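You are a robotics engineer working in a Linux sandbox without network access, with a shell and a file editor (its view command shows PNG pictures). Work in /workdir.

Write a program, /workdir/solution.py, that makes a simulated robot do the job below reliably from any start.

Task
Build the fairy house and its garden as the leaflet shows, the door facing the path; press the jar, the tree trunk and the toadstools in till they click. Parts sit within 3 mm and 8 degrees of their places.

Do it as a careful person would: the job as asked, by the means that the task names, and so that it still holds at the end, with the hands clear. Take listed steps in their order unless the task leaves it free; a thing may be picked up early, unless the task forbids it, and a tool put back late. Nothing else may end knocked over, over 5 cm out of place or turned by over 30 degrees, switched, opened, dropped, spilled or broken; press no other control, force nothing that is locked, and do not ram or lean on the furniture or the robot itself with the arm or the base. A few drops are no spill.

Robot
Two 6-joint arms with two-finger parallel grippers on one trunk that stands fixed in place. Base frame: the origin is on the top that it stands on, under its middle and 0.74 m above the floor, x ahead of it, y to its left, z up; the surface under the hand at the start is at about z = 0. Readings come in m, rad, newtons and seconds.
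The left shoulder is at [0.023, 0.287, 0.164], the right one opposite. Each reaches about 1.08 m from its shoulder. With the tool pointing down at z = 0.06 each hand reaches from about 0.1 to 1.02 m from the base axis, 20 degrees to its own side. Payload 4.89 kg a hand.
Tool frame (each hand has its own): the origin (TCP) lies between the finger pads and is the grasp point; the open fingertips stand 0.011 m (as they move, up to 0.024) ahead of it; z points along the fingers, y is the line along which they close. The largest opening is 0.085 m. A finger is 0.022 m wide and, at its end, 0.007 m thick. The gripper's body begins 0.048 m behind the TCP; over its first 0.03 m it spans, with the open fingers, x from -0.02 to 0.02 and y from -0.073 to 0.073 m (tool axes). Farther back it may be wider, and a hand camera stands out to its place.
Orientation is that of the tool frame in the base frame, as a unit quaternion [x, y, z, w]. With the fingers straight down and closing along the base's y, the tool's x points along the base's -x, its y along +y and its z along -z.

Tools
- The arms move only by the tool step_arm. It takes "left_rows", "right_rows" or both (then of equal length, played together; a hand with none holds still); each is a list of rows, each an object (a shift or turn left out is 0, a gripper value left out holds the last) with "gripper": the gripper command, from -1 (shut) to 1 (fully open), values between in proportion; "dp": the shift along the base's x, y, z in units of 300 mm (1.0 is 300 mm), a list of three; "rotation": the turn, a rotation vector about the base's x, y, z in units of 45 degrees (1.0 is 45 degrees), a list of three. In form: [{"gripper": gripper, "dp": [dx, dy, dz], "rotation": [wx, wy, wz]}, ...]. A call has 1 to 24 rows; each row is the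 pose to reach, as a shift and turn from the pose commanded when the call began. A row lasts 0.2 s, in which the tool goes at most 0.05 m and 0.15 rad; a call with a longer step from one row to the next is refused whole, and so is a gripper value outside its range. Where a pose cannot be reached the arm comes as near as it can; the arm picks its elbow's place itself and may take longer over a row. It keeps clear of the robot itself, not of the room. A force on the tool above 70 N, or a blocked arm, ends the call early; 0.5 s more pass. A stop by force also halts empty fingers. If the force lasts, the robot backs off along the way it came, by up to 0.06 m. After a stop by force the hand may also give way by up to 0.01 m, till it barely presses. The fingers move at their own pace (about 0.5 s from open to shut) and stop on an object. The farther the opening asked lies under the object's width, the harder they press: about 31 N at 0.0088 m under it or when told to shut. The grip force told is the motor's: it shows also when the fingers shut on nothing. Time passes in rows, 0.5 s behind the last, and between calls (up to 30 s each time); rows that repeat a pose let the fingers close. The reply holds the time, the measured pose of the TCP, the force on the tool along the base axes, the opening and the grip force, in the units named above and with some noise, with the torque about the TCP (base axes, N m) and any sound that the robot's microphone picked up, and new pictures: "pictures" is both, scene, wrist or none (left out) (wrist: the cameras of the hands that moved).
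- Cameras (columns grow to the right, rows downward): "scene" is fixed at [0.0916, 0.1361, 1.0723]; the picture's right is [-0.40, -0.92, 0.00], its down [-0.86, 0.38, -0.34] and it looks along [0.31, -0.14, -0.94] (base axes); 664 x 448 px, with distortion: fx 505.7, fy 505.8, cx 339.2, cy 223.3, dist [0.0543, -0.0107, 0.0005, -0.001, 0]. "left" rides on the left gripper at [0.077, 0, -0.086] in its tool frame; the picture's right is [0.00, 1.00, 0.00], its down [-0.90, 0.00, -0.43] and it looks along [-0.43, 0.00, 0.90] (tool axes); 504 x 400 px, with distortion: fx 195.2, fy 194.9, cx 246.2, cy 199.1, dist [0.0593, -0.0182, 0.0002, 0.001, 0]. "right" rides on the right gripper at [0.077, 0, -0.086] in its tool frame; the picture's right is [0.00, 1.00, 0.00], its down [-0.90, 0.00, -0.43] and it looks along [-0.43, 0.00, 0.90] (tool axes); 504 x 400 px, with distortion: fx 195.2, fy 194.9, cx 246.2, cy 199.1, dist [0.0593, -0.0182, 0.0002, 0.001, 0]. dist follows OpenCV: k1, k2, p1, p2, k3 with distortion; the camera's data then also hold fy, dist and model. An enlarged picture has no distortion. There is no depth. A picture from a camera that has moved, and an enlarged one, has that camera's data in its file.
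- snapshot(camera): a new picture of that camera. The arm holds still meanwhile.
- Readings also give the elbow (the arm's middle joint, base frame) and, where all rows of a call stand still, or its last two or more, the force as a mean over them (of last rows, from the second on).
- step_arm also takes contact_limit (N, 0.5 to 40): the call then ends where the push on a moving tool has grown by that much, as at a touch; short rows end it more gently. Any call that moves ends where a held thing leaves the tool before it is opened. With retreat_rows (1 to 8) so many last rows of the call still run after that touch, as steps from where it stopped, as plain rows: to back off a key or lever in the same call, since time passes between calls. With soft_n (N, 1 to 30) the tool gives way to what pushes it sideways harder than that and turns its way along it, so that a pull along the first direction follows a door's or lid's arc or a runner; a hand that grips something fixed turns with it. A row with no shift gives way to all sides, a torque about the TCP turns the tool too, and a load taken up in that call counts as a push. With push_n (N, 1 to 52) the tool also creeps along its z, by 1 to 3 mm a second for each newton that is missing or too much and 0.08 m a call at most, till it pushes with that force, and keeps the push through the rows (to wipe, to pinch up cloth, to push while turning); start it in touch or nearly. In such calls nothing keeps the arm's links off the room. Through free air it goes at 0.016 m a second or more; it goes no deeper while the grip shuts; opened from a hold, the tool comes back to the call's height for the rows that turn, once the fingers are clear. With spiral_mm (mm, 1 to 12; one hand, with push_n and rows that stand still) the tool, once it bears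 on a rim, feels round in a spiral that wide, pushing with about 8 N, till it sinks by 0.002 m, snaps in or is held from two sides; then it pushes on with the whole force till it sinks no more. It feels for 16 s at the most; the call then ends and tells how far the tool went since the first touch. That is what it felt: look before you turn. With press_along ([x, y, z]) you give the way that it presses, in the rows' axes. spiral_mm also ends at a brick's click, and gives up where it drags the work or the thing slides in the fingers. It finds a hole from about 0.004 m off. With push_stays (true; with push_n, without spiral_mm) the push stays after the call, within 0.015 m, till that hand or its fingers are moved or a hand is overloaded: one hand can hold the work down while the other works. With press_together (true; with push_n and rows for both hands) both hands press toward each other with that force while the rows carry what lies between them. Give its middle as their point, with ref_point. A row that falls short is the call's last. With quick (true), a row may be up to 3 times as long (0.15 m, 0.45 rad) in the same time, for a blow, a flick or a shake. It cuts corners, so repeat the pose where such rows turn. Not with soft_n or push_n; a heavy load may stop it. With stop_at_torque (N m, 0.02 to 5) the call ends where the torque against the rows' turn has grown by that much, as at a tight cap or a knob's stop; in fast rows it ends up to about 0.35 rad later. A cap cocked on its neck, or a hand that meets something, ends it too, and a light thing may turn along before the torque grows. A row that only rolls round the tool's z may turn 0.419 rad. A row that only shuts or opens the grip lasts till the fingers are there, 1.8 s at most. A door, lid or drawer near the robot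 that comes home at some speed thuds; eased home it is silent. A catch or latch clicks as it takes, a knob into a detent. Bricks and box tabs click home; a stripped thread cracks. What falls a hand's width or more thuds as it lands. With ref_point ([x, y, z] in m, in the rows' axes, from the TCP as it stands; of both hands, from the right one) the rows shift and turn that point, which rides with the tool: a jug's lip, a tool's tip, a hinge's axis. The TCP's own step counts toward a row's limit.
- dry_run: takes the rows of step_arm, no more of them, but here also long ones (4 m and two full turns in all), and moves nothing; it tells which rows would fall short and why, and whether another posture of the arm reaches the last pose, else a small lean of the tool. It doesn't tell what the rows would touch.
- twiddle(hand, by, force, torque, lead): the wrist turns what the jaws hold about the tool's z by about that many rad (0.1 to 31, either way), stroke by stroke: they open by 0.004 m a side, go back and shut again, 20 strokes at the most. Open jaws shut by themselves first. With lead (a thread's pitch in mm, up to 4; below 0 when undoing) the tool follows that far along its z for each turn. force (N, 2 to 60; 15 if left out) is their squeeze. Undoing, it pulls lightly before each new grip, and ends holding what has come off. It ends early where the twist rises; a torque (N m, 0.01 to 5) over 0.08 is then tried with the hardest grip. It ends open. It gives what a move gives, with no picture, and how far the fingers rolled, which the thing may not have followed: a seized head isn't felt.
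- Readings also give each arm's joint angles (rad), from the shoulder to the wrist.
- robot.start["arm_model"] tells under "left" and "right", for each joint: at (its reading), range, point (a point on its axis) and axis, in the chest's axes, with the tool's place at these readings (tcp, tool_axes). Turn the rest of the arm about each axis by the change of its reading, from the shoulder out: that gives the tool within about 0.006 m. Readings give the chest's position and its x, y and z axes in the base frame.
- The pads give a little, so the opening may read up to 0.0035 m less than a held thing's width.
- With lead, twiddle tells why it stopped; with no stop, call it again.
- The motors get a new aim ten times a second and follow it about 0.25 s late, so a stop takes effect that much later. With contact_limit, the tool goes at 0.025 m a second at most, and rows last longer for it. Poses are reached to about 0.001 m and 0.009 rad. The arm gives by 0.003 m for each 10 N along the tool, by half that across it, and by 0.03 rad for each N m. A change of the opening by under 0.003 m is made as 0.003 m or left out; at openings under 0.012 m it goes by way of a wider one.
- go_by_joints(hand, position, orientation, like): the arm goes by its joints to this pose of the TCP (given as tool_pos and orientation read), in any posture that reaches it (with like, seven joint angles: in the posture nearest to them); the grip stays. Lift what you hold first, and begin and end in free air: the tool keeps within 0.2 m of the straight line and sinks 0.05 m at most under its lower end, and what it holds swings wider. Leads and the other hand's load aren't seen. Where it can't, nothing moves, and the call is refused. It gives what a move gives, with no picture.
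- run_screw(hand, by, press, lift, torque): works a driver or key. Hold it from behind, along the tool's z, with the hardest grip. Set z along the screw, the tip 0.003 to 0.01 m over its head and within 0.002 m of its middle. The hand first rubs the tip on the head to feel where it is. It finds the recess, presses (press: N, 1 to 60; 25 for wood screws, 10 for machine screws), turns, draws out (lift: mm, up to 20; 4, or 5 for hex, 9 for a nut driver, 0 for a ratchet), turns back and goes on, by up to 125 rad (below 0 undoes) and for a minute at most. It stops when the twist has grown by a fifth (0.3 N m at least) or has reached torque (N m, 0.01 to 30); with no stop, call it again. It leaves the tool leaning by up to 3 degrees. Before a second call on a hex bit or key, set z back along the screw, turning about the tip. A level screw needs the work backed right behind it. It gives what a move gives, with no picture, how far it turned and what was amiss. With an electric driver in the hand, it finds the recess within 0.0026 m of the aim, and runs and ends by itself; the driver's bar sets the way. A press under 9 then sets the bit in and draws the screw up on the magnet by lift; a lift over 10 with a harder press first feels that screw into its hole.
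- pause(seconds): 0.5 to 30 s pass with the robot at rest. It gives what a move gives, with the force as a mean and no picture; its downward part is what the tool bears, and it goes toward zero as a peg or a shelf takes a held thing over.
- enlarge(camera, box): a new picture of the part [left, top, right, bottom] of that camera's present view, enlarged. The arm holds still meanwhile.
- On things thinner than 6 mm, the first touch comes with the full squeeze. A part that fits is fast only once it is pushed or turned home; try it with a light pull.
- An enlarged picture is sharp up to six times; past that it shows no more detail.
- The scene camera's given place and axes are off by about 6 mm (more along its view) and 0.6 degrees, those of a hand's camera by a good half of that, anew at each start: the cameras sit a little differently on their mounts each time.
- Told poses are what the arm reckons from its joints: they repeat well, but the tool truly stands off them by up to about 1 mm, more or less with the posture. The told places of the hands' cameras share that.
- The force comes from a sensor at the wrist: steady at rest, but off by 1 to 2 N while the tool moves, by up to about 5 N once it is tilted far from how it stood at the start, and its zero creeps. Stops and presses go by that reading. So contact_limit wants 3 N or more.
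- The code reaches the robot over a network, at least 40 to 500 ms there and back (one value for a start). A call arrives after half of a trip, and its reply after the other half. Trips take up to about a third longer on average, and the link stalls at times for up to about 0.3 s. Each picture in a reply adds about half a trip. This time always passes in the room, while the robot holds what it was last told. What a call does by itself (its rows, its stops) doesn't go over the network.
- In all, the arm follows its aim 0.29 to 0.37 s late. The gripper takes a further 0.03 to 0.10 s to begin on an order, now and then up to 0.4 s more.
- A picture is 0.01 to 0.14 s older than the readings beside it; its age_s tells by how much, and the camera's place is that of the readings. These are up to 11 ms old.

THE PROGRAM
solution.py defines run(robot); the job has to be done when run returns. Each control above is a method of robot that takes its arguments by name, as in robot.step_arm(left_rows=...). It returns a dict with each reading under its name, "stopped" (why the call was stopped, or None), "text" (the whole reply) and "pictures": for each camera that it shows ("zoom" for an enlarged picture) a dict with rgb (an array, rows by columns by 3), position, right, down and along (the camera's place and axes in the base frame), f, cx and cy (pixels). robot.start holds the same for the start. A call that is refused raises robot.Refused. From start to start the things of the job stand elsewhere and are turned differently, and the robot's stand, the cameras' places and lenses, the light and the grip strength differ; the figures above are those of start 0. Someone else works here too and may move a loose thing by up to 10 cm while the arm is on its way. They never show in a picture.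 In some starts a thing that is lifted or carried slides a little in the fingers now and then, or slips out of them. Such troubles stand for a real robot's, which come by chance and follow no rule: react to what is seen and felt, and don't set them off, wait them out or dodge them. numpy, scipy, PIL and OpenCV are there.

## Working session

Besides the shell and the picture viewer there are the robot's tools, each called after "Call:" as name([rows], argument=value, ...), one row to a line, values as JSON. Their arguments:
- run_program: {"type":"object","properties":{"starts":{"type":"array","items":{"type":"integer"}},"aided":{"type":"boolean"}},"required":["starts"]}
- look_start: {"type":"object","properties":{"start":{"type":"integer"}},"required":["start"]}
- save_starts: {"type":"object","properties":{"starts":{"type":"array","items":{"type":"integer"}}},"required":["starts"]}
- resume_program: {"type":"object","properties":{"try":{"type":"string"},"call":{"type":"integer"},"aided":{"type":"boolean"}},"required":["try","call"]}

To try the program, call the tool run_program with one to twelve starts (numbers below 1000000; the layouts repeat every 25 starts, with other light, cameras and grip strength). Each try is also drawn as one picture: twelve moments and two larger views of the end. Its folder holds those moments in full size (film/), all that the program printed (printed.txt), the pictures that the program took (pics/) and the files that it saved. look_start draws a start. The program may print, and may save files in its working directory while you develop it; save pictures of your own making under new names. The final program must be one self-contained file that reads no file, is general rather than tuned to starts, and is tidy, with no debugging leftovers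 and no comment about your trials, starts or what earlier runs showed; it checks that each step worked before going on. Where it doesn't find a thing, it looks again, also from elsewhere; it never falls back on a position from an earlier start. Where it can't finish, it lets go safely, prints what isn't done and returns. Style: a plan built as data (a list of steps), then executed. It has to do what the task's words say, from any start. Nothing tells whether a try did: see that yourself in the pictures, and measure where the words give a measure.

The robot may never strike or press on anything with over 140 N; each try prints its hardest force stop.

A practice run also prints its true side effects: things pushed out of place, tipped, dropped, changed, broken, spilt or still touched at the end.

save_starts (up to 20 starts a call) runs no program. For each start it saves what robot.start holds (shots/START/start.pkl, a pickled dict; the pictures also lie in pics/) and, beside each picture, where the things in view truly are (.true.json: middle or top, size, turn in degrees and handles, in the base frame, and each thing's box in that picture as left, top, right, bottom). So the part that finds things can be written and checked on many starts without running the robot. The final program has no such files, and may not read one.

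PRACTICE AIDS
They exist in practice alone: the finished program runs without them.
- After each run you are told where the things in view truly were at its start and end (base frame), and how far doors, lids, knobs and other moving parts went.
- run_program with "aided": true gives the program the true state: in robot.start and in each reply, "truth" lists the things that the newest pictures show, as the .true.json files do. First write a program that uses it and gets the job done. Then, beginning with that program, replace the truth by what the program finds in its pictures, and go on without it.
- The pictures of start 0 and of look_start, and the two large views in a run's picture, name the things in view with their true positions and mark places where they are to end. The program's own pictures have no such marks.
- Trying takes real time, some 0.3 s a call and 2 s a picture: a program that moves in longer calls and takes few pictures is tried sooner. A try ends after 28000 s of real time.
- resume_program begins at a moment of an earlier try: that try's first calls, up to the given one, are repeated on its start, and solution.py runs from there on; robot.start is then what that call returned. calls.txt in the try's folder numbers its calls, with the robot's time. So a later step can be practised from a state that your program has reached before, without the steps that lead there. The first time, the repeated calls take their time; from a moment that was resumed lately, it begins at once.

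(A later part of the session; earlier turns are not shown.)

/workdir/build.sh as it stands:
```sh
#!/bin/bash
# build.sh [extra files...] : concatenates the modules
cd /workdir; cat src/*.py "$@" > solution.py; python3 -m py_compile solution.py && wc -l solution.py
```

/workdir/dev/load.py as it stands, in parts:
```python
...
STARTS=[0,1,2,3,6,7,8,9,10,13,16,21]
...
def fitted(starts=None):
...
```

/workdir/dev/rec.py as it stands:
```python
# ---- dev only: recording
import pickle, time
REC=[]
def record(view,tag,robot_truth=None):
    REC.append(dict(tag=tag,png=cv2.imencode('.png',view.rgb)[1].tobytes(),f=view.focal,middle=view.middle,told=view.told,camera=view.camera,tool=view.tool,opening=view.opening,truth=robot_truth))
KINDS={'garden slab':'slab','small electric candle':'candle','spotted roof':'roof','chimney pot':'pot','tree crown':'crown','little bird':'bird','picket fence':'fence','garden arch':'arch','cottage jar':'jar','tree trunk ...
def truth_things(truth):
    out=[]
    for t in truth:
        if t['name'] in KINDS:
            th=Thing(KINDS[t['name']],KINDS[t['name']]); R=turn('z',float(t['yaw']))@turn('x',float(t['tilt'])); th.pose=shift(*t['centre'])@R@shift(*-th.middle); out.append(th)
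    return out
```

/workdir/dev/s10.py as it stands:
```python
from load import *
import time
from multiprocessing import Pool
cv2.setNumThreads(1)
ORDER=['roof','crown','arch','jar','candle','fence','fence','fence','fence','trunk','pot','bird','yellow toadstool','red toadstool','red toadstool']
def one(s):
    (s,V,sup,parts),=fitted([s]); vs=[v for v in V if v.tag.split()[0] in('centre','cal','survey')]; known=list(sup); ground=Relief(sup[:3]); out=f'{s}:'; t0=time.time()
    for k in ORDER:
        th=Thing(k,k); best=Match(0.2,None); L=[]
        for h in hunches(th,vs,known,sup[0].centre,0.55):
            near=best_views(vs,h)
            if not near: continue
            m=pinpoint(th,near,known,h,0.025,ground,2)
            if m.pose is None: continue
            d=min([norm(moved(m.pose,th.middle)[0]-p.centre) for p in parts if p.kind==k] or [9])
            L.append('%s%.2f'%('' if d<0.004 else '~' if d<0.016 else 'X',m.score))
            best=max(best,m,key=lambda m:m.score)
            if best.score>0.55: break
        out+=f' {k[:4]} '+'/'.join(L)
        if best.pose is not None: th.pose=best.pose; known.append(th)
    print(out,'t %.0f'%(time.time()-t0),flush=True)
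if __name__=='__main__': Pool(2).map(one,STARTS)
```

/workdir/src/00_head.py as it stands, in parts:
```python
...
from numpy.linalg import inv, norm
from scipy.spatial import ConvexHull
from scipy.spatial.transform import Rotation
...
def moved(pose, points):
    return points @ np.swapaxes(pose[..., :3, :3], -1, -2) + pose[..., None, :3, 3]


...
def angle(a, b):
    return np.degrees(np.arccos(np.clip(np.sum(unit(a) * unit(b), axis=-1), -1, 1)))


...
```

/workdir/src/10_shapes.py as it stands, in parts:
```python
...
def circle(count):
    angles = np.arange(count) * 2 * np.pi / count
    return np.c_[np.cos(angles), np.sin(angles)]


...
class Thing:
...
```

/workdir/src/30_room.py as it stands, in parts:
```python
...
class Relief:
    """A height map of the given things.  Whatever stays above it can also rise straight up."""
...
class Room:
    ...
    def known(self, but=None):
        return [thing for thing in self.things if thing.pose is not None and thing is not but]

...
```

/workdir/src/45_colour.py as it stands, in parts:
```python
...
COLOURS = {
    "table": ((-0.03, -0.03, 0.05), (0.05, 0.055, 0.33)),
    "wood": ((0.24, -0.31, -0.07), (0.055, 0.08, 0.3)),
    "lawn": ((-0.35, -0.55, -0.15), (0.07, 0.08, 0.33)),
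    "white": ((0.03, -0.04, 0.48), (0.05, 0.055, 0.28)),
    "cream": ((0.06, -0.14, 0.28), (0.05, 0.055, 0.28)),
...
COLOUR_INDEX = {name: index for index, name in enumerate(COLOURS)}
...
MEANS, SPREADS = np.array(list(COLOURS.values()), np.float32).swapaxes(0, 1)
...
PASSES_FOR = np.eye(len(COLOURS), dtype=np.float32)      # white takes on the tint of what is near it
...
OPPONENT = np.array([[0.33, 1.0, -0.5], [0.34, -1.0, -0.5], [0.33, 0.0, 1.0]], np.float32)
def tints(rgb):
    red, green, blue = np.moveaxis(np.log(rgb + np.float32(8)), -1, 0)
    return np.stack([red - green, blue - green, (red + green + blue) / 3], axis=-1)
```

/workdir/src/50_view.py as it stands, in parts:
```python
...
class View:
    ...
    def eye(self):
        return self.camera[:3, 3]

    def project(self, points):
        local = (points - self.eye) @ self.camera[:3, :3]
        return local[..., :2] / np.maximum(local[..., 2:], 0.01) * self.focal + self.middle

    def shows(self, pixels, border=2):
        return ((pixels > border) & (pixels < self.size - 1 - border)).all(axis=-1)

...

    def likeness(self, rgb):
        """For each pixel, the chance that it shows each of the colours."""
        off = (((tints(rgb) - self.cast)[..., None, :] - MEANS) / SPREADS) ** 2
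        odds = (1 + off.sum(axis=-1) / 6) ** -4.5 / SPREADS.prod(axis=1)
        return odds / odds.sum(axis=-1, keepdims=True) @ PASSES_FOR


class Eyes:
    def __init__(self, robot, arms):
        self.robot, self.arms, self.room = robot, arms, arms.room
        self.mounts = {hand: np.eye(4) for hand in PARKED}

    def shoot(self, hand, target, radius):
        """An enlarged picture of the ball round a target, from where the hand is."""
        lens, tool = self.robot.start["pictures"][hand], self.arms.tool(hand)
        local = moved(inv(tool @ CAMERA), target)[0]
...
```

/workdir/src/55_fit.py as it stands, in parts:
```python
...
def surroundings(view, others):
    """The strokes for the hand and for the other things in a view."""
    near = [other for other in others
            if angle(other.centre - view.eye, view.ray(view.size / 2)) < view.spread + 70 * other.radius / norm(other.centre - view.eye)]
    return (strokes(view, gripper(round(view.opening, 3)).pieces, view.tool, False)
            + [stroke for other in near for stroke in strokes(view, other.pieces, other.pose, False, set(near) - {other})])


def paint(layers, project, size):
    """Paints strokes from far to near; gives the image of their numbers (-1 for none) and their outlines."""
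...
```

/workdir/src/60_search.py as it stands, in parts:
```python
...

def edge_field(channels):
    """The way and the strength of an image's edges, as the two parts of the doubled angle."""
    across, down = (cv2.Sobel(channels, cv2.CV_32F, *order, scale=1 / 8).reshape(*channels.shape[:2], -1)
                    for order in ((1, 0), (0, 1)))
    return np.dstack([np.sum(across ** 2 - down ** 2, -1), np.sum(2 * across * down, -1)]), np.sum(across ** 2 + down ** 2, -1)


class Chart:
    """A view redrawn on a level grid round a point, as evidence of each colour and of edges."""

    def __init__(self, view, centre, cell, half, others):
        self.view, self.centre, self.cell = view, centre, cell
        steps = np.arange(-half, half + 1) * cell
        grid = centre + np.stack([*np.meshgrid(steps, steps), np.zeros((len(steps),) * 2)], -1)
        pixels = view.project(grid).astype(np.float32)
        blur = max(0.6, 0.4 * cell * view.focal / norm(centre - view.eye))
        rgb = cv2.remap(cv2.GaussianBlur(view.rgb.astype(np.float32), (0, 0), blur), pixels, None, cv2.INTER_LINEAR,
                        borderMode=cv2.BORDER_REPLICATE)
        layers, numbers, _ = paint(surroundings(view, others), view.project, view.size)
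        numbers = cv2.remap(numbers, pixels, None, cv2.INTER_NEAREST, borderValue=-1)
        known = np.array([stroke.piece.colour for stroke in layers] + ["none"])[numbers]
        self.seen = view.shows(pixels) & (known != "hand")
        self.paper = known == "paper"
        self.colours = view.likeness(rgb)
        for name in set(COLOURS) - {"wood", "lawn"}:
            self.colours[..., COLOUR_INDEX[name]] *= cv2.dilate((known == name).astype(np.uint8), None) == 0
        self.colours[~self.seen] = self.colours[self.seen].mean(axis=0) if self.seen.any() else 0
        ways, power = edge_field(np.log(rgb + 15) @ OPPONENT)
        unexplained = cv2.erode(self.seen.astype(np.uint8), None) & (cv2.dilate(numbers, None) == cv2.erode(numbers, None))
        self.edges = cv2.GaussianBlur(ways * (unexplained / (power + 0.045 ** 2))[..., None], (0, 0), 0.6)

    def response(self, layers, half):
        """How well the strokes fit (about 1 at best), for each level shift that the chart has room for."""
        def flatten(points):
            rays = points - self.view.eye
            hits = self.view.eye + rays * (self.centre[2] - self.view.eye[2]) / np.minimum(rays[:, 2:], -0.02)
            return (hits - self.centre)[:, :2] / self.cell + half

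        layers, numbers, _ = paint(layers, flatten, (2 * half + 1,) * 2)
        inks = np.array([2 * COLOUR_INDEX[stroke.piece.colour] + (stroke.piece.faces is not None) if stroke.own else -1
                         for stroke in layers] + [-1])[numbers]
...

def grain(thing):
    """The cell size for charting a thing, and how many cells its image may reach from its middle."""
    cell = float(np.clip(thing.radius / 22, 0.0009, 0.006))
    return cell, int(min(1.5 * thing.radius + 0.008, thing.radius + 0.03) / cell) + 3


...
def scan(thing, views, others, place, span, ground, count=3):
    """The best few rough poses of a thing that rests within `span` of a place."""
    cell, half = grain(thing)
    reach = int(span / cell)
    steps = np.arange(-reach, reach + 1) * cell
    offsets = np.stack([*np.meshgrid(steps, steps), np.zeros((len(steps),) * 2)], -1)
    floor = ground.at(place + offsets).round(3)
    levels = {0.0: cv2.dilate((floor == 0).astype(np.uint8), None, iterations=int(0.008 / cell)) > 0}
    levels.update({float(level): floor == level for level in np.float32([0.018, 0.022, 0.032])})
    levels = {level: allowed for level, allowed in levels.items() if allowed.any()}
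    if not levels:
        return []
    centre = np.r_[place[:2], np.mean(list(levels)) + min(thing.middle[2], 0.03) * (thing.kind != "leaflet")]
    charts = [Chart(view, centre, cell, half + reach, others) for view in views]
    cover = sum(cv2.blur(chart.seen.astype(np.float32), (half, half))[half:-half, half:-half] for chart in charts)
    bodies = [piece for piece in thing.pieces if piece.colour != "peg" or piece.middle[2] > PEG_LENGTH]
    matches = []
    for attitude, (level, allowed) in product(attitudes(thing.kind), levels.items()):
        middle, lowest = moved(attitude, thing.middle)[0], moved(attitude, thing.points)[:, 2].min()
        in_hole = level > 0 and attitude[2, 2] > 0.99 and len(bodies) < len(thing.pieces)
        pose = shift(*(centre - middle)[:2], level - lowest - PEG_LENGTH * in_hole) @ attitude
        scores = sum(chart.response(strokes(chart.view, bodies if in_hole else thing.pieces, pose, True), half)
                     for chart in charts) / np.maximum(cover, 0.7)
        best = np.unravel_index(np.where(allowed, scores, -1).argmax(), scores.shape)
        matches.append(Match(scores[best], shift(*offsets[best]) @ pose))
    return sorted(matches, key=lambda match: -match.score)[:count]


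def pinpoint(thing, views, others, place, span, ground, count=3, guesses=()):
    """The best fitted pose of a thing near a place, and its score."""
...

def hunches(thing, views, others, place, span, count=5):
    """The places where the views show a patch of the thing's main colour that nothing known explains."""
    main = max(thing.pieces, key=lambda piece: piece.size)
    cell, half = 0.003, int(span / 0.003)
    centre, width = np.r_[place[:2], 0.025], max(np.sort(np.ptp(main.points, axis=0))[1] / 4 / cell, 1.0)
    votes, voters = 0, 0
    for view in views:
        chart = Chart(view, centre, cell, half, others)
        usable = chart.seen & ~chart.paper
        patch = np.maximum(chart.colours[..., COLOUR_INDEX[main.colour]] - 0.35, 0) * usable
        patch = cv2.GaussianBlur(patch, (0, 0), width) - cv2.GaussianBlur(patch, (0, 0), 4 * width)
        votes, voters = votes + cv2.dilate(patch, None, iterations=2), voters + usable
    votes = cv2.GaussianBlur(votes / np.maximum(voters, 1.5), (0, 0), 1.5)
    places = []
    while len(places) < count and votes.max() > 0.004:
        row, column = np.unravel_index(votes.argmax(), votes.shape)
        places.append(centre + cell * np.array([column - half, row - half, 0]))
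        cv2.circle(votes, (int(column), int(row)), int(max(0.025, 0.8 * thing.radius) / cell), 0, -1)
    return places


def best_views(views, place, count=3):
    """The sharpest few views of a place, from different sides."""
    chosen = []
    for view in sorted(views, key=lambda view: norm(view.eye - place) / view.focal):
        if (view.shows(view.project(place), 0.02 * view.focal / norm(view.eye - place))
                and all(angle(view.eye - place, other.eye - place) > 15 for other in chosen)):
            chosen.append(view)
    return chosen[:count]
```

View /workdir/dev/a.png

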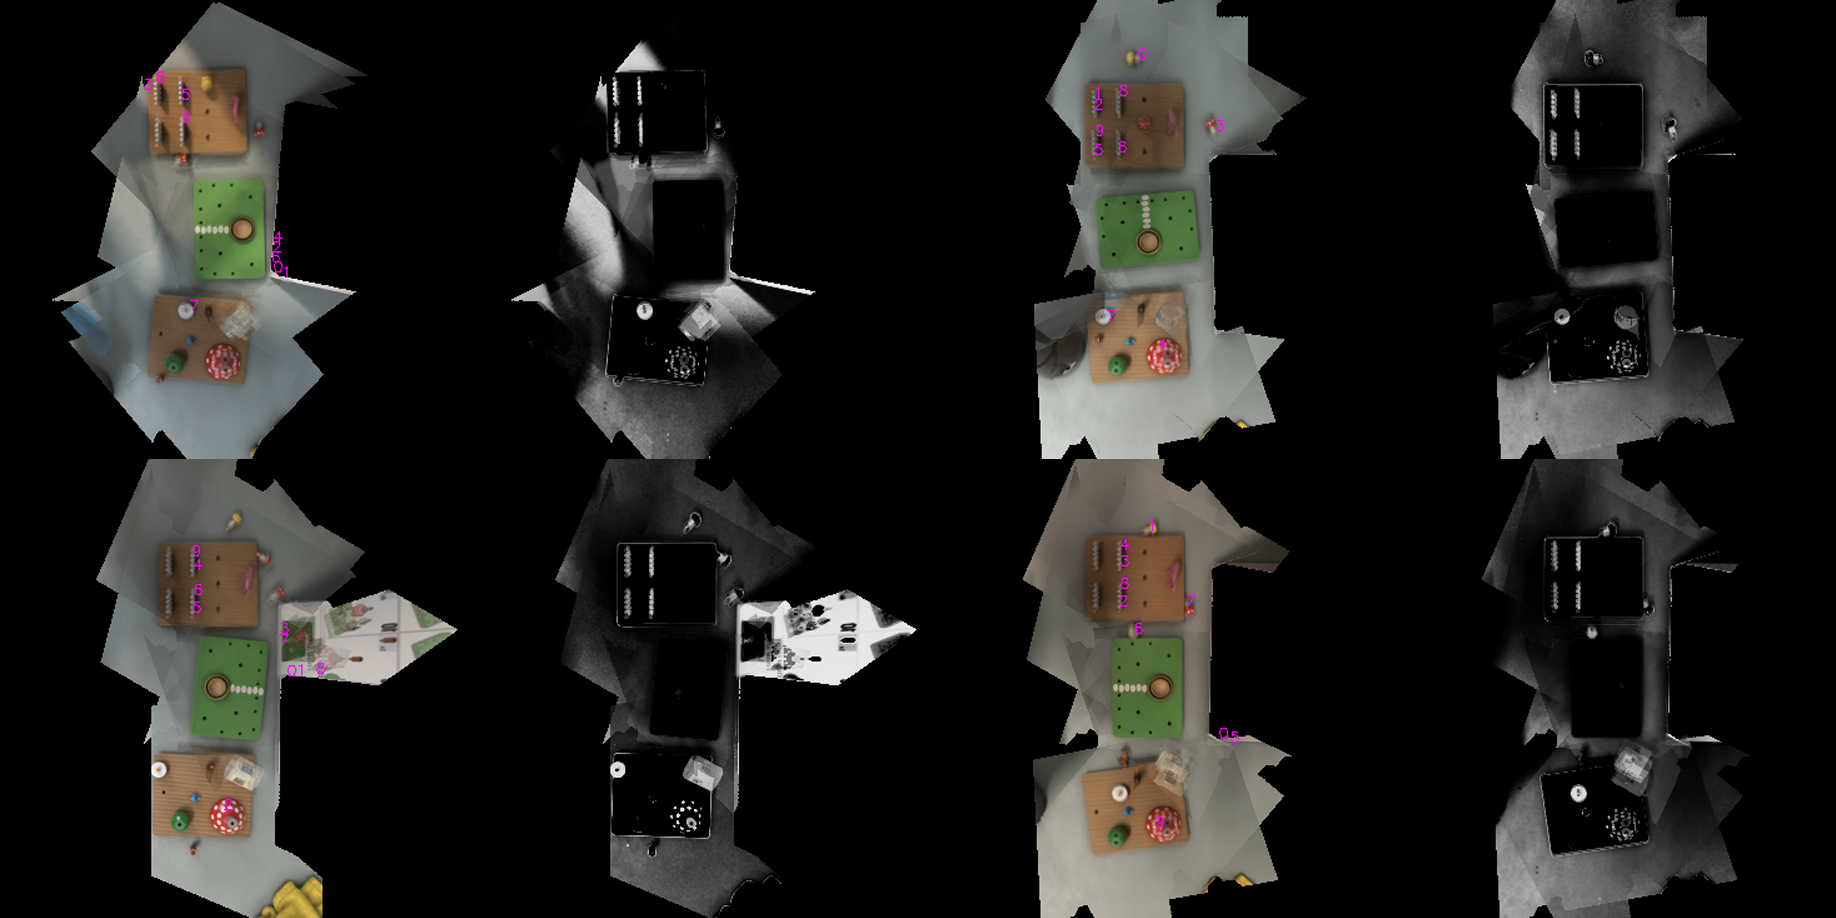

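```bash
cd /workdir/dev; pkill -f s10.py; cat > p1.py <<'EOF'
import s10,cProfile,pstats
cProfile.run('s10.one(9)','/tmp/prof'); pstats.Stats('/tmp/prof').sort_stats('cumtime').print_stats(32)
EOF
python3 p1.py | cut -c1-150 | grep -v '^$'
```

```text
9: roof 0.64 crow 0.81 arch 0.91 jar ~0.54/0.53/0.52/X0.26/~0.50 cand 0.83 fenc 0.82 fenc 0.77 fenc X0.11/X0.21/X0.00/0.75 fenc X0.11/X0.19/X0.00/0.83
Sun Dec 27 01:55:38 2026    /tmp/prof
         9821513 function calls (9821032 primitive calls) in 101.451 seconds
   Ordered by: cumulative time
   List reduced from 306 to 32 due to restriction <32>
   ncalls  tottime  percall  cumtime  percall filename:lineno(function)
        1    0.000    0.000  101.460  101.460 {built-in method builtins.exec}
        1    0.001    0.001  101.460  101.460 <string>:1(<module>)
        1    0.017    0.017  101.459  101.459 /workdir/dev/s10.py:6(one)
       25    0.008    0.000   64.052    2.562 /workdir/solution.py:936(pinpoint)
       25    0.521    0.021   52.579    2.103 /workdir/solution.py:908(scan)
     3555    0.072    0.000   49.812    0.014 {built-in method builtins.sum}
    11312    0.232    0.000   49.735    0.004 /workdir/solution.py:929(<genexpr>)
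     7894    2.743    0.000   47.846    0.006 /workdir/solution.py:864(response)
      363    4.792    0.013   38.896    0.107 /workdir/solution.py:843(__init__)
       15    0.433    0.029   36.096    2.406 /workdir/solution.py:946(hunches)
    24215   32.862    0.001   32.862    0.001 {matchTemplate}
     1205   13.978    0.012   23.464    0.019 /workdir/solution.py:617(likeness)
   166179   15.700    0.000   15.700    0.000 {method 'reduce' of 'numpy.ufunc' objects}
    58852    0.097    0.000   10.208    0.000 {method 'sum' of 'numpy.ndarray' objects}
     9001    2.009    0.000    7.848    0.001 /workdir/solution.py:708(paint)
    13597    0.883    0.000    7.427    0.001 /workdir/solution.py:685(strokes)
     8246    1.044    0.000    7.269    0.001 /workdir/solution.py:833(edge_field)
       50    0.175    0.003    7.108    0.142 /workdir/solution.py:759(refine)
      587    0.118    0.000    4.972    0.008 /workdir/solution.py:700(surroundings)
25556/25124    0.049    0.000    4.402    0.000 {built-in method builtins.max}
       75    0.003    0.000    4.352    0.058 /workdir/solution.py:942(<genexpr>)
       50    0.025    0.000    4.349    0.087 /workdir/solution.py:896(agreement)
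    77994    0.082    0.000    3.652    0.000 {built-in method builtins.any}
      744    0.336    0.000    3.621    0.005 /workdir/solution.py:719(outline)
    94021    0.520    0.000    3.573    0.000 /workdir/solution.py:691(<genexpr>)
   385143    2.587    0.000    3.470    0.000 /workdir/solution.py:49(moved)
    70842    2.222    0.000    2.265    0.000 /workdir/solution.py:607(project)
     1174    1.976    0.002    1.976    0.002 {GaussianBlur}
```

```bash
cd /workdir && python3 - <<'EOF'
p='src/00_head.py'; s=open(p).read()
s=s.replace("from scipy.spatial import ConvexHull","from scipy import fft\nfrom scipy.spatial import ConvexHull")
open(p,'w').write(s)
p='src/50_view.py'; s=open(p).read()
a=s.index('    def likeness'); b=s.index('class Eyes')
s=s[:a]+'''    def likeness(self, rgb):
        """For each pixel, the chance that it shows each of the colours."""
        seen, weights = tints(rgb).reshape(-1, 3) - self.cast, SPREADS ** -2
        off = seen ** 2 @ weights.T - 2 * seen @ (MEANS * weights).T + np.sum(MEANS ** 2 * weights, axis=1)
        odds = (1 + off / 6) ** -4.5 / SPREADS.prod(axis=1)
        return (odds @ PASSES_FOR / odds.sum(axis=1, keepdims=True)).reshape(*rgb.shape[:-1], -1)


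'''+s[b:]
open(p,'w').write(s)
p='src/60_search.py'; s=open(p).read()
a=s.index('def edge_field'); b=s.index('def grain')
s=s[:a]+'''def edge_field(channels):
    """The way and the strength of the edges in an image's channels, as the two parts of the doubled angle."""
    across, down = (np.array([cv2.Sobel(channel, cv2.CV_32F, *order, scale=1 / 8) for channel in channels])
                    for order in ((1, 0), (0, 1)))
    return np.sum([across ** 2 - down ** 2, 2 * across * down], axis=1), np.sum(across ** 2 + down ** 2, axis=0)


def widened(mask, cells=1):
    return cv2.dilate(mask.astype(np.uint8), None, iterations=cells) > 0


class Chart:
    """A view redrawn on a level grid round a point, as evidence of each colour and of edges."""

    def __init__(self, view, centre, cell, half, others):
        self.view, self.centre, self.cell = view, centre, cell
        pixels = view.project(centre + level_grid(cell, half)).astype(np.float32)
        blur = max(0.6, 0.4 * cell * view.focal / norm(centre - view.eye))
        rgb = cv2.remap(cv2.GaussianBlur(view.rgb.astype(np.float32), (0, 0), blur), pixels, None, cv2.INTER_LINEAR,
                        borderMode=cv2.BORDER_REPLICATE)
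        layers, numbers, _ = paint(surroundings(view, others), view.project, view.size)
        numbers = cv2.remap(numbers, pixels, None, cv2.INTER_NEAREST, borderValue=-1)
        self.known = np.array([stroke.piece.colour for stroke in layers] + ["none"])[numbers]
        self.seen = view.shows(pixels) & (self.known != "hand")
        self.colours = np.moveaxis(view.likeness(rgb), -1, 0).copy()
        for name in {stroke.piece.colour for stroke in layers} & set(COLOURS) - {"wood", "lawn"}:
            self.colours[COLOUR_INDEX[name]] *= ~widened(self.known == name)
        self.colours[:, ~self.seen] = self.colours[:, self.seen].mean(axis=1, keepdims=True) if self.seen.any() else 0
        ways, power = edge_field(np.moveaxis(np.log(rgb + 15) @ OPPONENT, -1, 0))
        unexplained = ~widened(~self.seen) & (cv2.dilate(numbers, None) == cv2.erode(numbers, None))
        self.edges = np.array([cv2.GaussianBlur(way * unexplained / (power + 0.045 ** 2), (0, 0), 0.6) for way in ways])

    @cached_property
    def spectra(self):
        return fft.rfft2(np.r_[self.colours, self.edges], [fft.next_fast_len(len(self.seen), real=True)] * 2)

    def response(self, layers, half):
        """How well the strokes fit (about 1 at best), for each level shift that the chart has room for."""
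        def flatten(points):
            rays = points - self.view.eye
            hits = self.view.eye + rays * (self.centre[2] - self.view.eye[2]) / np.minimum(rays[:, 2:], -0.02)
            return (hits - self.centre)[:, :2] / self.cell + half

        layers, numbers, _ = paint(layers, flatten, (2 * half + 1,) * 2)
        inks = np.array([2 * COLOUR_INDEX[stroke.piece.colour] + (stroke.piece.faces is not None) if stroke.own else -1
                         for stroke in layers] + [-1])[numbers]
        present = np.unique(inks[inks >= 0])
        colours, printed = np.divmod(present, 2)
        shifts, size = len(self.seen) - 2 * half, [self.spectra.shape[1]] * 2
        if printed.all():
            return np.zeros((shifts, shifts))
        masks = (inks == present[:, None, None]).astype(np.float32)
        shares = masks.sum(axis=(1, 2)) ** 0.7
        shares = np.where(printed, 0.2, shares / shares[printed == 0].sum())
        bands = [cv2.dilate(mask, None, iterations=3) - mask for mask in masks]
        ways, power = edge_field(masks)
        kernels = [share * (mask / mask.sum() - band / max(band.sum(), 1)) for share, mask, band in zip(shares, masks, bands)]
        spectra = fft.rfft2(np.r_[kernels, ways / max(power.sum(), 1)], size)
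        return 0.6 * fft.irfft2(np.sum(spectra.conj() * self.spectra[[*colours, -2, -1]], axis=0), size)[:shifts, :shifts]


'''+s[b:]
s=s.replace('''    steps = np.arange(-reach, reach + 1) * cell
    offsets = np.stack([*np.meshgrid(steps, steps), np.zeros((len(steps),) * 2)], -1)
''','''    offsets = level_grid(cell, reach)
''')
s=s.replace("cv2.dilate((floor == 0).astype(np.uint8), None, iterations=int(0.008 / cell)) > 0","widened(floor == 0, int(0.008 / cell))")
s=s.replace('''def edge_field''','''def level_grid(cell, half):
    steps = np.arange(-half, half + 1) * cell
    return np.stack([*np.meshgrid(steps, steps), np.zeros((len(steps),) * 2)], -1)


def edge_field''')
a=s.index('def hunches'); b=s.index('def best_views')
s=s[:a]+'''def hunches(thing, views, others, place, span, count):
    """The places where the views show a patch of the thing's main colour that nothing known explains."""
    main = max(thing.pieces, key=lambda piece: piece.size)
    cell, half = 0.003, int(span / 0.003)
    centre, width = np.r_[place[:2], 0.025], max(np.sort(np.ptp(main.points, axis=0))[1] / 4 / cell, 1.5)
    votes, voters = 0, 0
    for view in views:
        chart = Chart(view, centre, cell, half, others)
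        usable = chart.seen & ~widened(chart.known == "paper", 4) & ~widened(~np.isin(chart.known, ("none", "wood", "lawn")))
        patch = np.maximum(chart.colours[COLOUR_INDEX[main.colour]] - 0.35, 0) * usable
        patch = cv2.GaussianBlur(patch, (0, 0), width) - cv2.GaussianBlur(patch, (0, 0), 4 * width)
        edginess = cv2.GaussianBlur(norm(chart.edges, axis=0), (0, 0), 2 * width)
        votes, voters = votes + cv2.dilate(patch * edginess, None, iterations=2), voters + usable
    votes = cv2.GaussianBlur(votes / np.maximum(voters, 1.5), (0, 0), 1.5)
    places = []
    while len(places) < count and votes.max() > 0.001:
        row, column = np.unravel_index(votes.argmax(), votes.shape)
        places.append(centre + cell * np.array([column - half, row - half, 0]))
        cv2.circle(votes, (int(column), int(row)), int(max(0.025, 0.9 * thing.radius) / cell), 0, -1)
    return places


'''+s[b:]
open(p,'w').write(s)
EOF
./build.sh dev/rec.py; cd dev; cat > s10.py <<'EOF'
from load import *
import time
from multiprocessing import Pool
cv2.setNumThreads(1)
ORDER=[('roof',1),('crown',1),('arch',1),('trunk',1),('pot',1),('bird',1),('yellow toadstool',1),('red toadstool',2),('jar',1),('candle',1),('fence',4)]
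def one(s):
    (s,V,sup,parts),=fitted([s]); vs=[v for v in V if v.tag.split()[0] in('centre','cal','survey')]; known=list(sup); ground=Relief(sup[:3]); out=f'{s}:'; t0=time.time()
    for k,n in ORDER:
        L=[];left=n
        for h in hunches(Thing(k,k),vs,known,sup[0].centre,0.55,3+2*n):
            near=best_views(vs,h); th=Thing(k,k)
            if not near: continue
            m=pinpoint(th,near,known,h,0.027,ground,2)
            if m.pose is None: continue
            d=min([norm(moved(m.pose,th.middle)[0]-p.centre) for p in parts if p.kind==k] or [9])
            L.append('%s%.2f'%('' if d<0.004 else '~' if d<0.016 else 'X',m.score))
            if m.score>0.5: th.pose=m.pose; known.append(th); left-=1
            if left==0: break
        out+=f' {k[:4]} '+'/'.join(L)+'!'*left
    print(out,'t %.0f'%(time.time()-t0),flush=True)
if __name__=='__main__': Pool(2).map(one,STARTS)
EOF
export OPENBLAS_NUM_THREADS=1; time python3 s10.py
```

```text
1042 solution.py
2: roof 0.62 crow 0.76 arch 0.90 trun 0.70 pot 0.79 bird 0.68 yell 0.74 red  0.66/0.71 jar ~0.57 cand X0.87 fenc 0.82/0.73/0.79/0.74 t 33
0: roof 0.69 crow 0.79 arch 0.85 trun X0.29/X0.29/X0.26/0.73 pot 0.59 bird 0.86 yell 0.74 red  0.59/0.62 jar ~0.52 cand 0.87 fenc 0.74/0.70/0.66/~0.13/0.67 t 38
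1: roof 0.65 crow 0.77 arch 0.95 trun 0.69 pot 0.79 bird 0.86 yell 0.78 red  0.75/0.65 jar ~0.69 cand ~0.51 fenc 0.76/0.84/X0.24/~0.14/0.76/0.78 t 35
3: roof 0.63 crow 0.77 arch 0.92 trun 0.68 pot 0.74 bird 0.86 yell 0.71 red  0.72/0.59 jar ~0.59 cand ~0.80 fenc 0.75/0.76/~0.09/0.68/0.69 t 43
6: roof 0.65 crow 0.85 arch 0.89 trun 0.71 pot 0.69 bird 0.74 yell X0.42/0.76 red  0.71/X0.06/X0.09/~0.10/X0.10/X0.09/0.59 jar ~0.66 cand 0.89 fenc 0.73/0.76/~0.06/X0.08/0.63/X0.19/0.67 t 44
8: roof 0.67 crow 0.81 arch 0.87 trun 0.60 pot 0.71 bird 0.84 yell 0.69 red  0.56/~0.11/~0.10/~0.11/~0.09/~0.12! jar ~0.65 cand 0.81 fenc 0.79/X0.18/X0.29/0.77/~0.13/0.68/X0.07/0.71 t 51
7: roof 0.64 crow 0.80 arch 0.93 trun 0.70 pot 0.71 bird 0.91 yell X0.40/0.72 red  0.64/X0.48/0.57 jar ~0.57 cand X0.25/X0.93 fenc X0.24/X0.54/0.82/X0.27/0.80/~0.08/X0.26/0.74 t 33
9: roof 0.64 crow 0.81 arch 0.91 trun 0.75 pot 0.72 bird 0.69 yell 0.69 red  0.62/0.71 jar 0.54 cand 0.83 fenc 0.77/0.83/0.75/X0.12/0.83 t 31
10: roof 0.64 crow 0.78 arch 0.89 trun 0.63 pot 0.55 bird 0.73 yell 0.73 red  0.68/0.74 jar ~0.61 cand X0.79 fenc 0.88/0.72/0.81/~0.21/0.74 t 32
16: roof 0.64 crow 0.78 arch 0.85 trun 0.65 pot ~0.71 bird 0.76 yell 0.71 red  0.54/0.55 jar X0.19/0.53 cand 0.74 fenc 0.79/0.80/0.70/0.72 t 29
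13: roof 0.64 crow 0.74 arch 0.91 trun 0.60 pot X0.44/0.64 bird 0.69 yell 0.79 red  X0.42/0.82/0.71 jar 0.67 cand X0.28/X0.30/X0.45/X0.73 fenc X0.42/X0.27/X0.40/X0.27/0.76/0.79/X0.30/~0.08/X0.22/X0.23/X0.19!! t 40
21: roof 0.59 crow 0.83 arch 0.92 trun 0.64 pot 0.60 bird 0.72 yell 0.67 red  0.57/0.61 jar X0.11/~0.50/X0.36/X0.45/X0.22! cand X0.29/X0.29/X0.26/X0.37/X0.28! fenc X0.15/0.77/0.66/X0.10/0.74/X0.76 t 39
real	3m49.995s
user	7m0.368s
sys	0m22.585s
```

```bash
cd /workdir; cat dev/xlib.py | head -90; ls runs; grep -h -i -E "snap|since the first" runs/00[3-8]*/printed.txt | cut -c1-260 | head -24
```

```text
import numpy as np, cv2, pickle, json, os
from scipy.spatial.transform import Rotation as Rot
DOWN=np.diag([-1.,1.,-1.])
def rz(a): return Rot.from_euler('z',a,degrees=True).as_matrix()
def ry(a): return Rot.from_euler('y',a,degrees=True).as_matrix()
def rx(a): return Rot.from_euler('x',a,degrees=True).as_matrix()
def tool(yaw=0,pitch=0): return rz(yaw)@ry(pitch)@DOWN   # pitch>0: fingers point back toward the camera side
CAM=np.array([0.077,0,-0.086]); ALONG=np.array([-0.4328,0,0.9015])
class X:
    def __init__(s,robot):
        s.robot=robot; s.last=robot.start; s.n=0; s.log=[]
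    def pose(s,h):
        return np.array(s.last[h+'_tool_pos']),Rot.from_quat(s.last[h+'_orientation']).as_matrix()
    def move(s,h,p=None,R=None,grip=None,step=0.04,rstep=0.13,hold=0,**kw):
        p0,R0=s.pose(h)
        p=p0 if p is None else np.array(p,float); R=R0 if R is None else R
        d=p-p0; w=Rot.from_matrix(R@R0.T).as_rotvec()
        n=int(max(1,np.ceil(np.linalg.norm(d)/step),np.ceil(np.linalg.norm(w)/rstep)))
        if n+hold>24:
            s.move(h,p0+d/2,Rot.from_rotvec(w/2).as_matrix()@R0,grip,step,rstep)
            return s.move(h,p,R,grip,step,rstep,hold,**kw)
        rows=[]
        for i in range(n+hold):
            f=min(1,(i+1)/n); row={'dp':list(d*f/0.3),'rotation':list(w*f/(np.pi/4))}
            if grip is not None: row['gripper']=float(np.clip(grip/0.085*2-1,-1,1))
            rows.append(row)
        s.last=s.robot.step_arm(**{h+'_rows':rows},**kw)
        if s.last['stopped']: print('STOP',s.last['stopped'])
        return s.last
    def grip(s,h,w):
        s.last=s.robot.step_arm(**{h+'_rows':[{'gripper':float(np.clip(w/0.085*2-1,-1,1))}]})
        print('grip',h,w,s.last[h+'_width'],s.last[h+'_gripper_force'])
    def look(s,h,target,dist,yaw=0,pitch=0):
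        R=tool(yaw,pitch); p=np.array(target)-R@(CAM+ALONG*dist)
        return s.move(h,p,R,hold=1)
    def zoom(s,cam,name,c=(252,200),k=3):
        W,H=(664,448) if cam=='scene' else (504,400)
        b=[c[0]-W/2/k,c[1]-H/2/k,c[0]+W/2/k,c[1]+H/2/k]
        r=s.robot.enlarge(camera=cam,box=[int(round(x)) for x in b]); z=r['pictures']['zoom']
        s.save(name,z,r); return z
    def snap(s,cam,name):
        r=s.robot.snapshot(camera=cam); z=r['pictures'][cam]; s.save(name,z,r); return z
    def save(s,name,z,r):
        d=dict(z); d['reading']={k:v for k,v in r.items() if k!='pictures'}; d['last']={k:v for k,v in s.last.items() if k!='pictures'}
        pickle.dump(d,open(name+'.pkl','wb'))
    def things(s,name): return [t for t in s.robot.start['truth'] if name in t['name']]
def project(z,P):
    d=np.array(P)-z['position']; q=np.array([d@z['right'],d@z['down']])/(d@z['along'])
    return q*z['f']+[z['cx'],z['cy']]
002_start1
004_start5
005_start5
006_start5
007_start0
007_start2
007_start4
007_start7
008_start17
008_start5
009_start17
010_start0
010_start17
010_start5
011_start0
011_start1
011_start10
011_start13
011_start16
011_start2
011_start21
011_start3
011_start6
011_start7
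011_start8
011_start9
jar push20 62.5 [0.3923, 0.0572, 0.0983] [-8.7, 1.0, 18.6] 0.058 ['heard: snap']
toad push20 97.3 [0.3521, -0.0093, 0.061] [-1.5, -1.2, 19.1] 0.026 ['heard: snap']
trunk spiral25 142.7 [0.4002, 0.1457, 0.0731] [0.5, 0.0, 1.7] 0.014 ['the left tool went since the first touch: [0.0005, -0.0006, -0.0071]', 'heard: snap', 'stopped in row 3 (left hand): it sank and bears again, or is held from two sides; the commanded pose is
jar push30 67.5 [0.4586, 0.0946, 0.0896] [-4.1, -0.8, 19.9] 0.058 ['heard: snap']
toad push20 100.8 [0.4035, 0.0398, 0.0603] [-0.5, -3.1, 18.6] 0.0256 ['heard: snap']
trunk spiral25 148.0 [0.4841, 0.1815, 0.0693] [0.0, 0.0, -1.9] 0.0144 ['the left tool went since the first touch: [-0.0002, 0.0002, -0.0112]', 'heard: snap', 'stopped in row 3 (left hand): it sank and bears again, or is held from two sides; the commanded pose 
```

```bash
cd /workdir; cat dev/e5.py | head -70; cut -c1-330 runs/008_start17/printed.txt | head -70
```

```text
def dry(x,**t):
    rows={}
    for h,(p,Q) in t.items():
        p0,R0=x.pose(h); d=np.array(p)-p0; w=Rot.from_matrix(Q@R0.T).as_rotvec()
        rows[h+'_rows']=[{'dp':list(d/0.3),'rotation':list(w/(np.pi/4))}]
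    return x.robot.dry_run(**rows)
def run(robot):
    x=X(robot)
    x.move('right',[0.40,-0.3,0.3]); x.move('left',[0.40,0.3,0.28])
    T=time.time()
    for P in ([0.265,0.373,0.054],[0.22,0.31,0.048],[0.177,0.40,0.048],[0.184,0.451,0.027],[0.30,0.42,0.05]):
        for yaw in (0,-90,90,170):
            r=dry(x,left=(P,tool(yaw))); print(P,yaw,r['text'].replace('\n',' | '))
    print(r.keys(),time.time()-T)
    for P in ([0.177,0.40,0.048],[0.184,0.451,0.027],[0.33,0.53,0.04]):
        x.move('left',[0.55,0.65,0.35])
        r=dry(x,right=(P,tool(60))); print('right',P,r['text'].replace('\n',' | '))
    x.move('left',[0.36,0.15,0.28],tool(-90,-45),grip=0.012); x.move('right',[0.36,-0.15,0.28],tool(90,-45),grip=0.04)
    print(x.last['text'])
    for gap in (0.05,0.03,0.02,0.01):
        r=dry(x,left=([0.36,gap,0.28],tool(-90,-45)),right=([0.36,-gap,0.28],tool(90,-45))); print('gap',gap,r['text'].replace('\n',' | '))
    x.move('left',[0.36,0.022,0.28],tool(-90,-45)); 
    for y in (-0.06,-0.04,-0.03,-0.02,-0.01):
        x.move('right',[0.36,y,0.28],tool(90,-45),step=0.01,hold=1); print(y,x.last['right_tool_pos'],x.last['left_tool_pos'],x.last['right_force'],[l for l in x.last['text'].split('\n') if not l.startswith(('t:','left_','right_','chest'))])
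    x.snap('left','l'); x.snap('right','r'); x.zoom('scene','s',c=(300,250),k=2)
grip left 0 0.0359 38.1
candle over 16.6 [0.3936, 0.0577, 0.0734] [-0.1, -0.1, -0.2] 0.0359 []
STOP stopped in row 7 (left hand): the force on the tool changed by as much as was asked; the commanded pose now lies on the row's line, as far along as the tool got
candle touch 19.4 [0.3933, 0.0579, 0.0645] [-0.2, -0.1, 0.6] 0.0359 ["stopped in row 7 (left hand): the force on the tool changed by as much as was asked; the commanded pose now lies on the row's line, as far along as the tool got"]
candle rest 20.7 [0.3935, 0.0578, 0.0647] [0.3, 0.1, 0.3] 0.0359 []
grip left 0.046 0.0463 0.1
candle open 22.6 [0.3935, 0.0579, 0.0646] [0.5, 0.0, 0.3] 0.0463 []
grip left 0 0.058 38.5
jar over 52.2 [0.3932, 0.0582, 0.1119] [0.0, 0.4, -1.2] 0.058 []
STOP stopped in row 6 (left hand): the force on the tool changed by as much as was asked; the commanded pose now lies on the row's line, as far along as the tool got
jar touch 54.8 [0.3934, 0.0578, 0.1063] [0.3, 0.3, -0.9] 0.058 ["stopped in row 6 (left hand): the force on the tool changed by as much as was asked; the commanded pose now lies on the row's line, as far along as the tool got"]
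jar rest 56.1 [0.3934, 0.0578, 0.1059] [0.6, 0.2, -0.6] 0.058 []
jar push6 58.2 [0.3933, 0.0576, 0.0996] [-2.9, -1.6, 5.4] 0.058 []
jar push12 60.4 [0.3934, 0.0574, 0.0995] [-4.1, -0.8, 10.8] 0.058 []
jar push20 62.5 [0.3923, 0.0572, 0.0983] [-8.7, 1.0, 18.6] 0.058 ['heard: snap']
jar push30 64.7 [0.3932, 0.0566, 0.096] [-8.7, 2.1, 27.2] 0.058 []
grip left 0.075 0.0751 0.1
jar open 67.4 [0.393, 0.0566, 0.096] [0.8, 0.1, 0.1] 0.0751 []
grip right 0 0.026 38.6
toad over 87.1 [0.3525, -0.009, 0.0748] [-0.5, -0.8, 0.6] 0.026 []
STOP stopped in row 6 (right hand): the force on the tool changed by as much as was asked; the commanded pose now lies on the row's line, as far along as the tool got
toad touch 89.6 [0.3525, -0.0091, 0.0696] [-0.8, -0.5, 1.3] 0.026 ["stopped in row 6 (right hand): the force on the tool changed by as much as was asked; the commanded pose now lies on the row's line, as far along as the tool got"]
toad rest 90.9 [0.3525, -0.0091, 0.0696] [-0.6, -0.2, 1.4] 0.026 []
toad push6 93.0 [0.3528, -0.009, 0.0684] [-1.0, -1.1, 5.1] 0.026 []
toad push12 95.2 [0.3524, -0.0091, 0.0651] [-2.3, -1.9, 10.8] 0.026 []
toad push20 97.3 [0.3521, -0.0093, 0.061] [-1.5, -1.2, 19.1] 0.026 ['heard: snap']
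toad push30 99.5 [0.3532, -0.0087, 0.0602] [-3.3, -2.7, 28.7] 0.026 []
grip right 0.036 0.0364 0.1
toad open 102.2 [0.3531, -0.0088, 0.0603] [-0.4, 0.0, 0.4] 0.0364 []
grip left 0 0.014 38.4
trunk over 135.5 [0.4001, 0.1463, 0.087] [0.2, -0.2, -0.3] 0.014 []
STOP stopped in row 4 (left hand): the force on the tool changed by as much as was asked; the commanded pose now lies on the row's line, as far along as the tool got
trunk touch 137.6 [0.3995, 0.1464, 0.0832] [0.8, -0.9, 0.4] 0.014 ["stopped in row 4 (left hand): the force on the tool changed by as much as was asked; the commanded pose now lies on the row's line, as far along as the tool got"]
trunk rest 139.0 [0.3995, 0.1465, 0.0832] [0.1, -0.7, 0.1] 0.014 []
trunk spiral25 142.7 [0.4002, 0.1457, 0.0731] [0.5, 0.0, 1.7] 0.014 ['the left tool went since the first touch: [0.0005, -0.0006, -0.0071]', 'heard: snap', 'stopped in row 3 (left hand): it sank and bears again, or is held from two sides; the commanded pose is now the measured one']
grip left 0.026 0.0265 0.1
trunk open 144.6 [0.4002, 0.1457, 0.073] [0.3, 0.2, 0.0] 0.0265 []
grip left 0 0.0 31.8
crown over 161.0 [0.4, 0.1475, 0.1178] [0.2, -0.1, 0.0] 0.0 []
STOP stopped in row 9 (left hand): the force on the tool changed by as much as was asked; the commanded pose now lies on the row's line, as far along as the tool got
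crown touch 164.1 [0.3996, 0.1469, 0.1058] [0.0, -0.1, 1.0] 0.0 ["stopped in row 9 (left hand): the force on the tool changed by as much as was asked; the commanded pose now lies on the row's line, as far along as the tool got"]
crown rest 165.4 [0.3996, 0.1469, 0.1058] [0.2, 0.0, 0.4] 0.0 []
crown push6 167.6 [0.3996, 0.1465, 0.1057] [0.1, 0.2, 5.3] 0.0 []
grip left 0.055 0.0549 0.0
crown open 169.9 [0.3996, 0.1464, 0.1056] [1.0, -0.2, -0.3] 0.0549 []
grip left 0 0.0161 39.3
bird over 186.7 [0.3999, 0.1465, 0.1491] [0.2, 0.1, 0.3] 0.0161 []
bird touch 190.8 [0.3992, 0.1469, 0.1245] [0.1, -0.5, -0.2] 0.0161 []
bird rest 192.1 [0.3992, 0.1469, 0.1245] [0.1, -0.3, -0.3] 0.0161 []
bird push6 194.2 [0.3996, 0.1466, 0.121] [0.1, 0.8, 4.5] 0.0161 []
grip left 0.028 0.0283 0.0
bird open 196.5 [0.3997, 0.1465, 0.121] [0.3, 1.0, 0.4] 0.0283 []
grip left 0 0.0208 39.1
roof over 212.9 [0.3932, 0.057, 0.1704] [0.6, -0.1, -0.2] 0.0208 []
STOP stopped in row 12 (left hand): the force on the tool changed by as much as was asked; the commanded pose now lies on the row's line, as far along as the tool got
roof touch 216.6 [0.3931, 0.0573, 0.1525] [-0.4, 0.3, -0.2] 0.0208 ["stopped in row 12 (left hand): the force on the tool changed by as much as was asked; the commanded pose now lies on the row's line, as far along as the tool got"]
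roof rest 217.9 [0.3932, 0.0575, 0.1526] [-1.8, -1.1, -0.1] 0.0208 []
roof push6 220.1 [0.3932, 0.0574, 0.1525] [-3.3, -0.7, 4.7] 0.0208 []
grip left 0.035 0.0348 0.1
roof open 222.3 [0.3931, 0.0574, 0.1525] [0.6, 0.5, -0.4] 0.0348 []
grip left 0 0.0 30.7
pot over 251.7 [0.3936, 0.0578, 0.19] [0.4, -0.1, 0.3] 0.0 []
pot touch 255.8 [0.394, 0.0579, 0.1662] [0.4, 0.1, 1.5] 0.0 []
pot rest 257.1 [0.394, 0.058, 0.1662] [0.6, -0.1, 1.3] 0.0 []
pot push6 259.2 [0.394, 0.0579, 0.1662] [-0.4, 0.7, 5.6] 0.0 []
grip left 0.03 0.0299 0.0
pot open 261.7 [0.3939, 0.058, 0.1662] [0.4, 0.5, -0.1] 0.0299 []
grip right 0 0.0065 38.9
fence over 282.5 [0.3105, -0.0317, 0.0755] [-0.3, -0.4, 0.0] 0.0065 []
STOP stopped in row 4 (right hand): the force on the tool changed by as much as was asked; the commanded pose now lies on the row's line, as far along as the tool got
```

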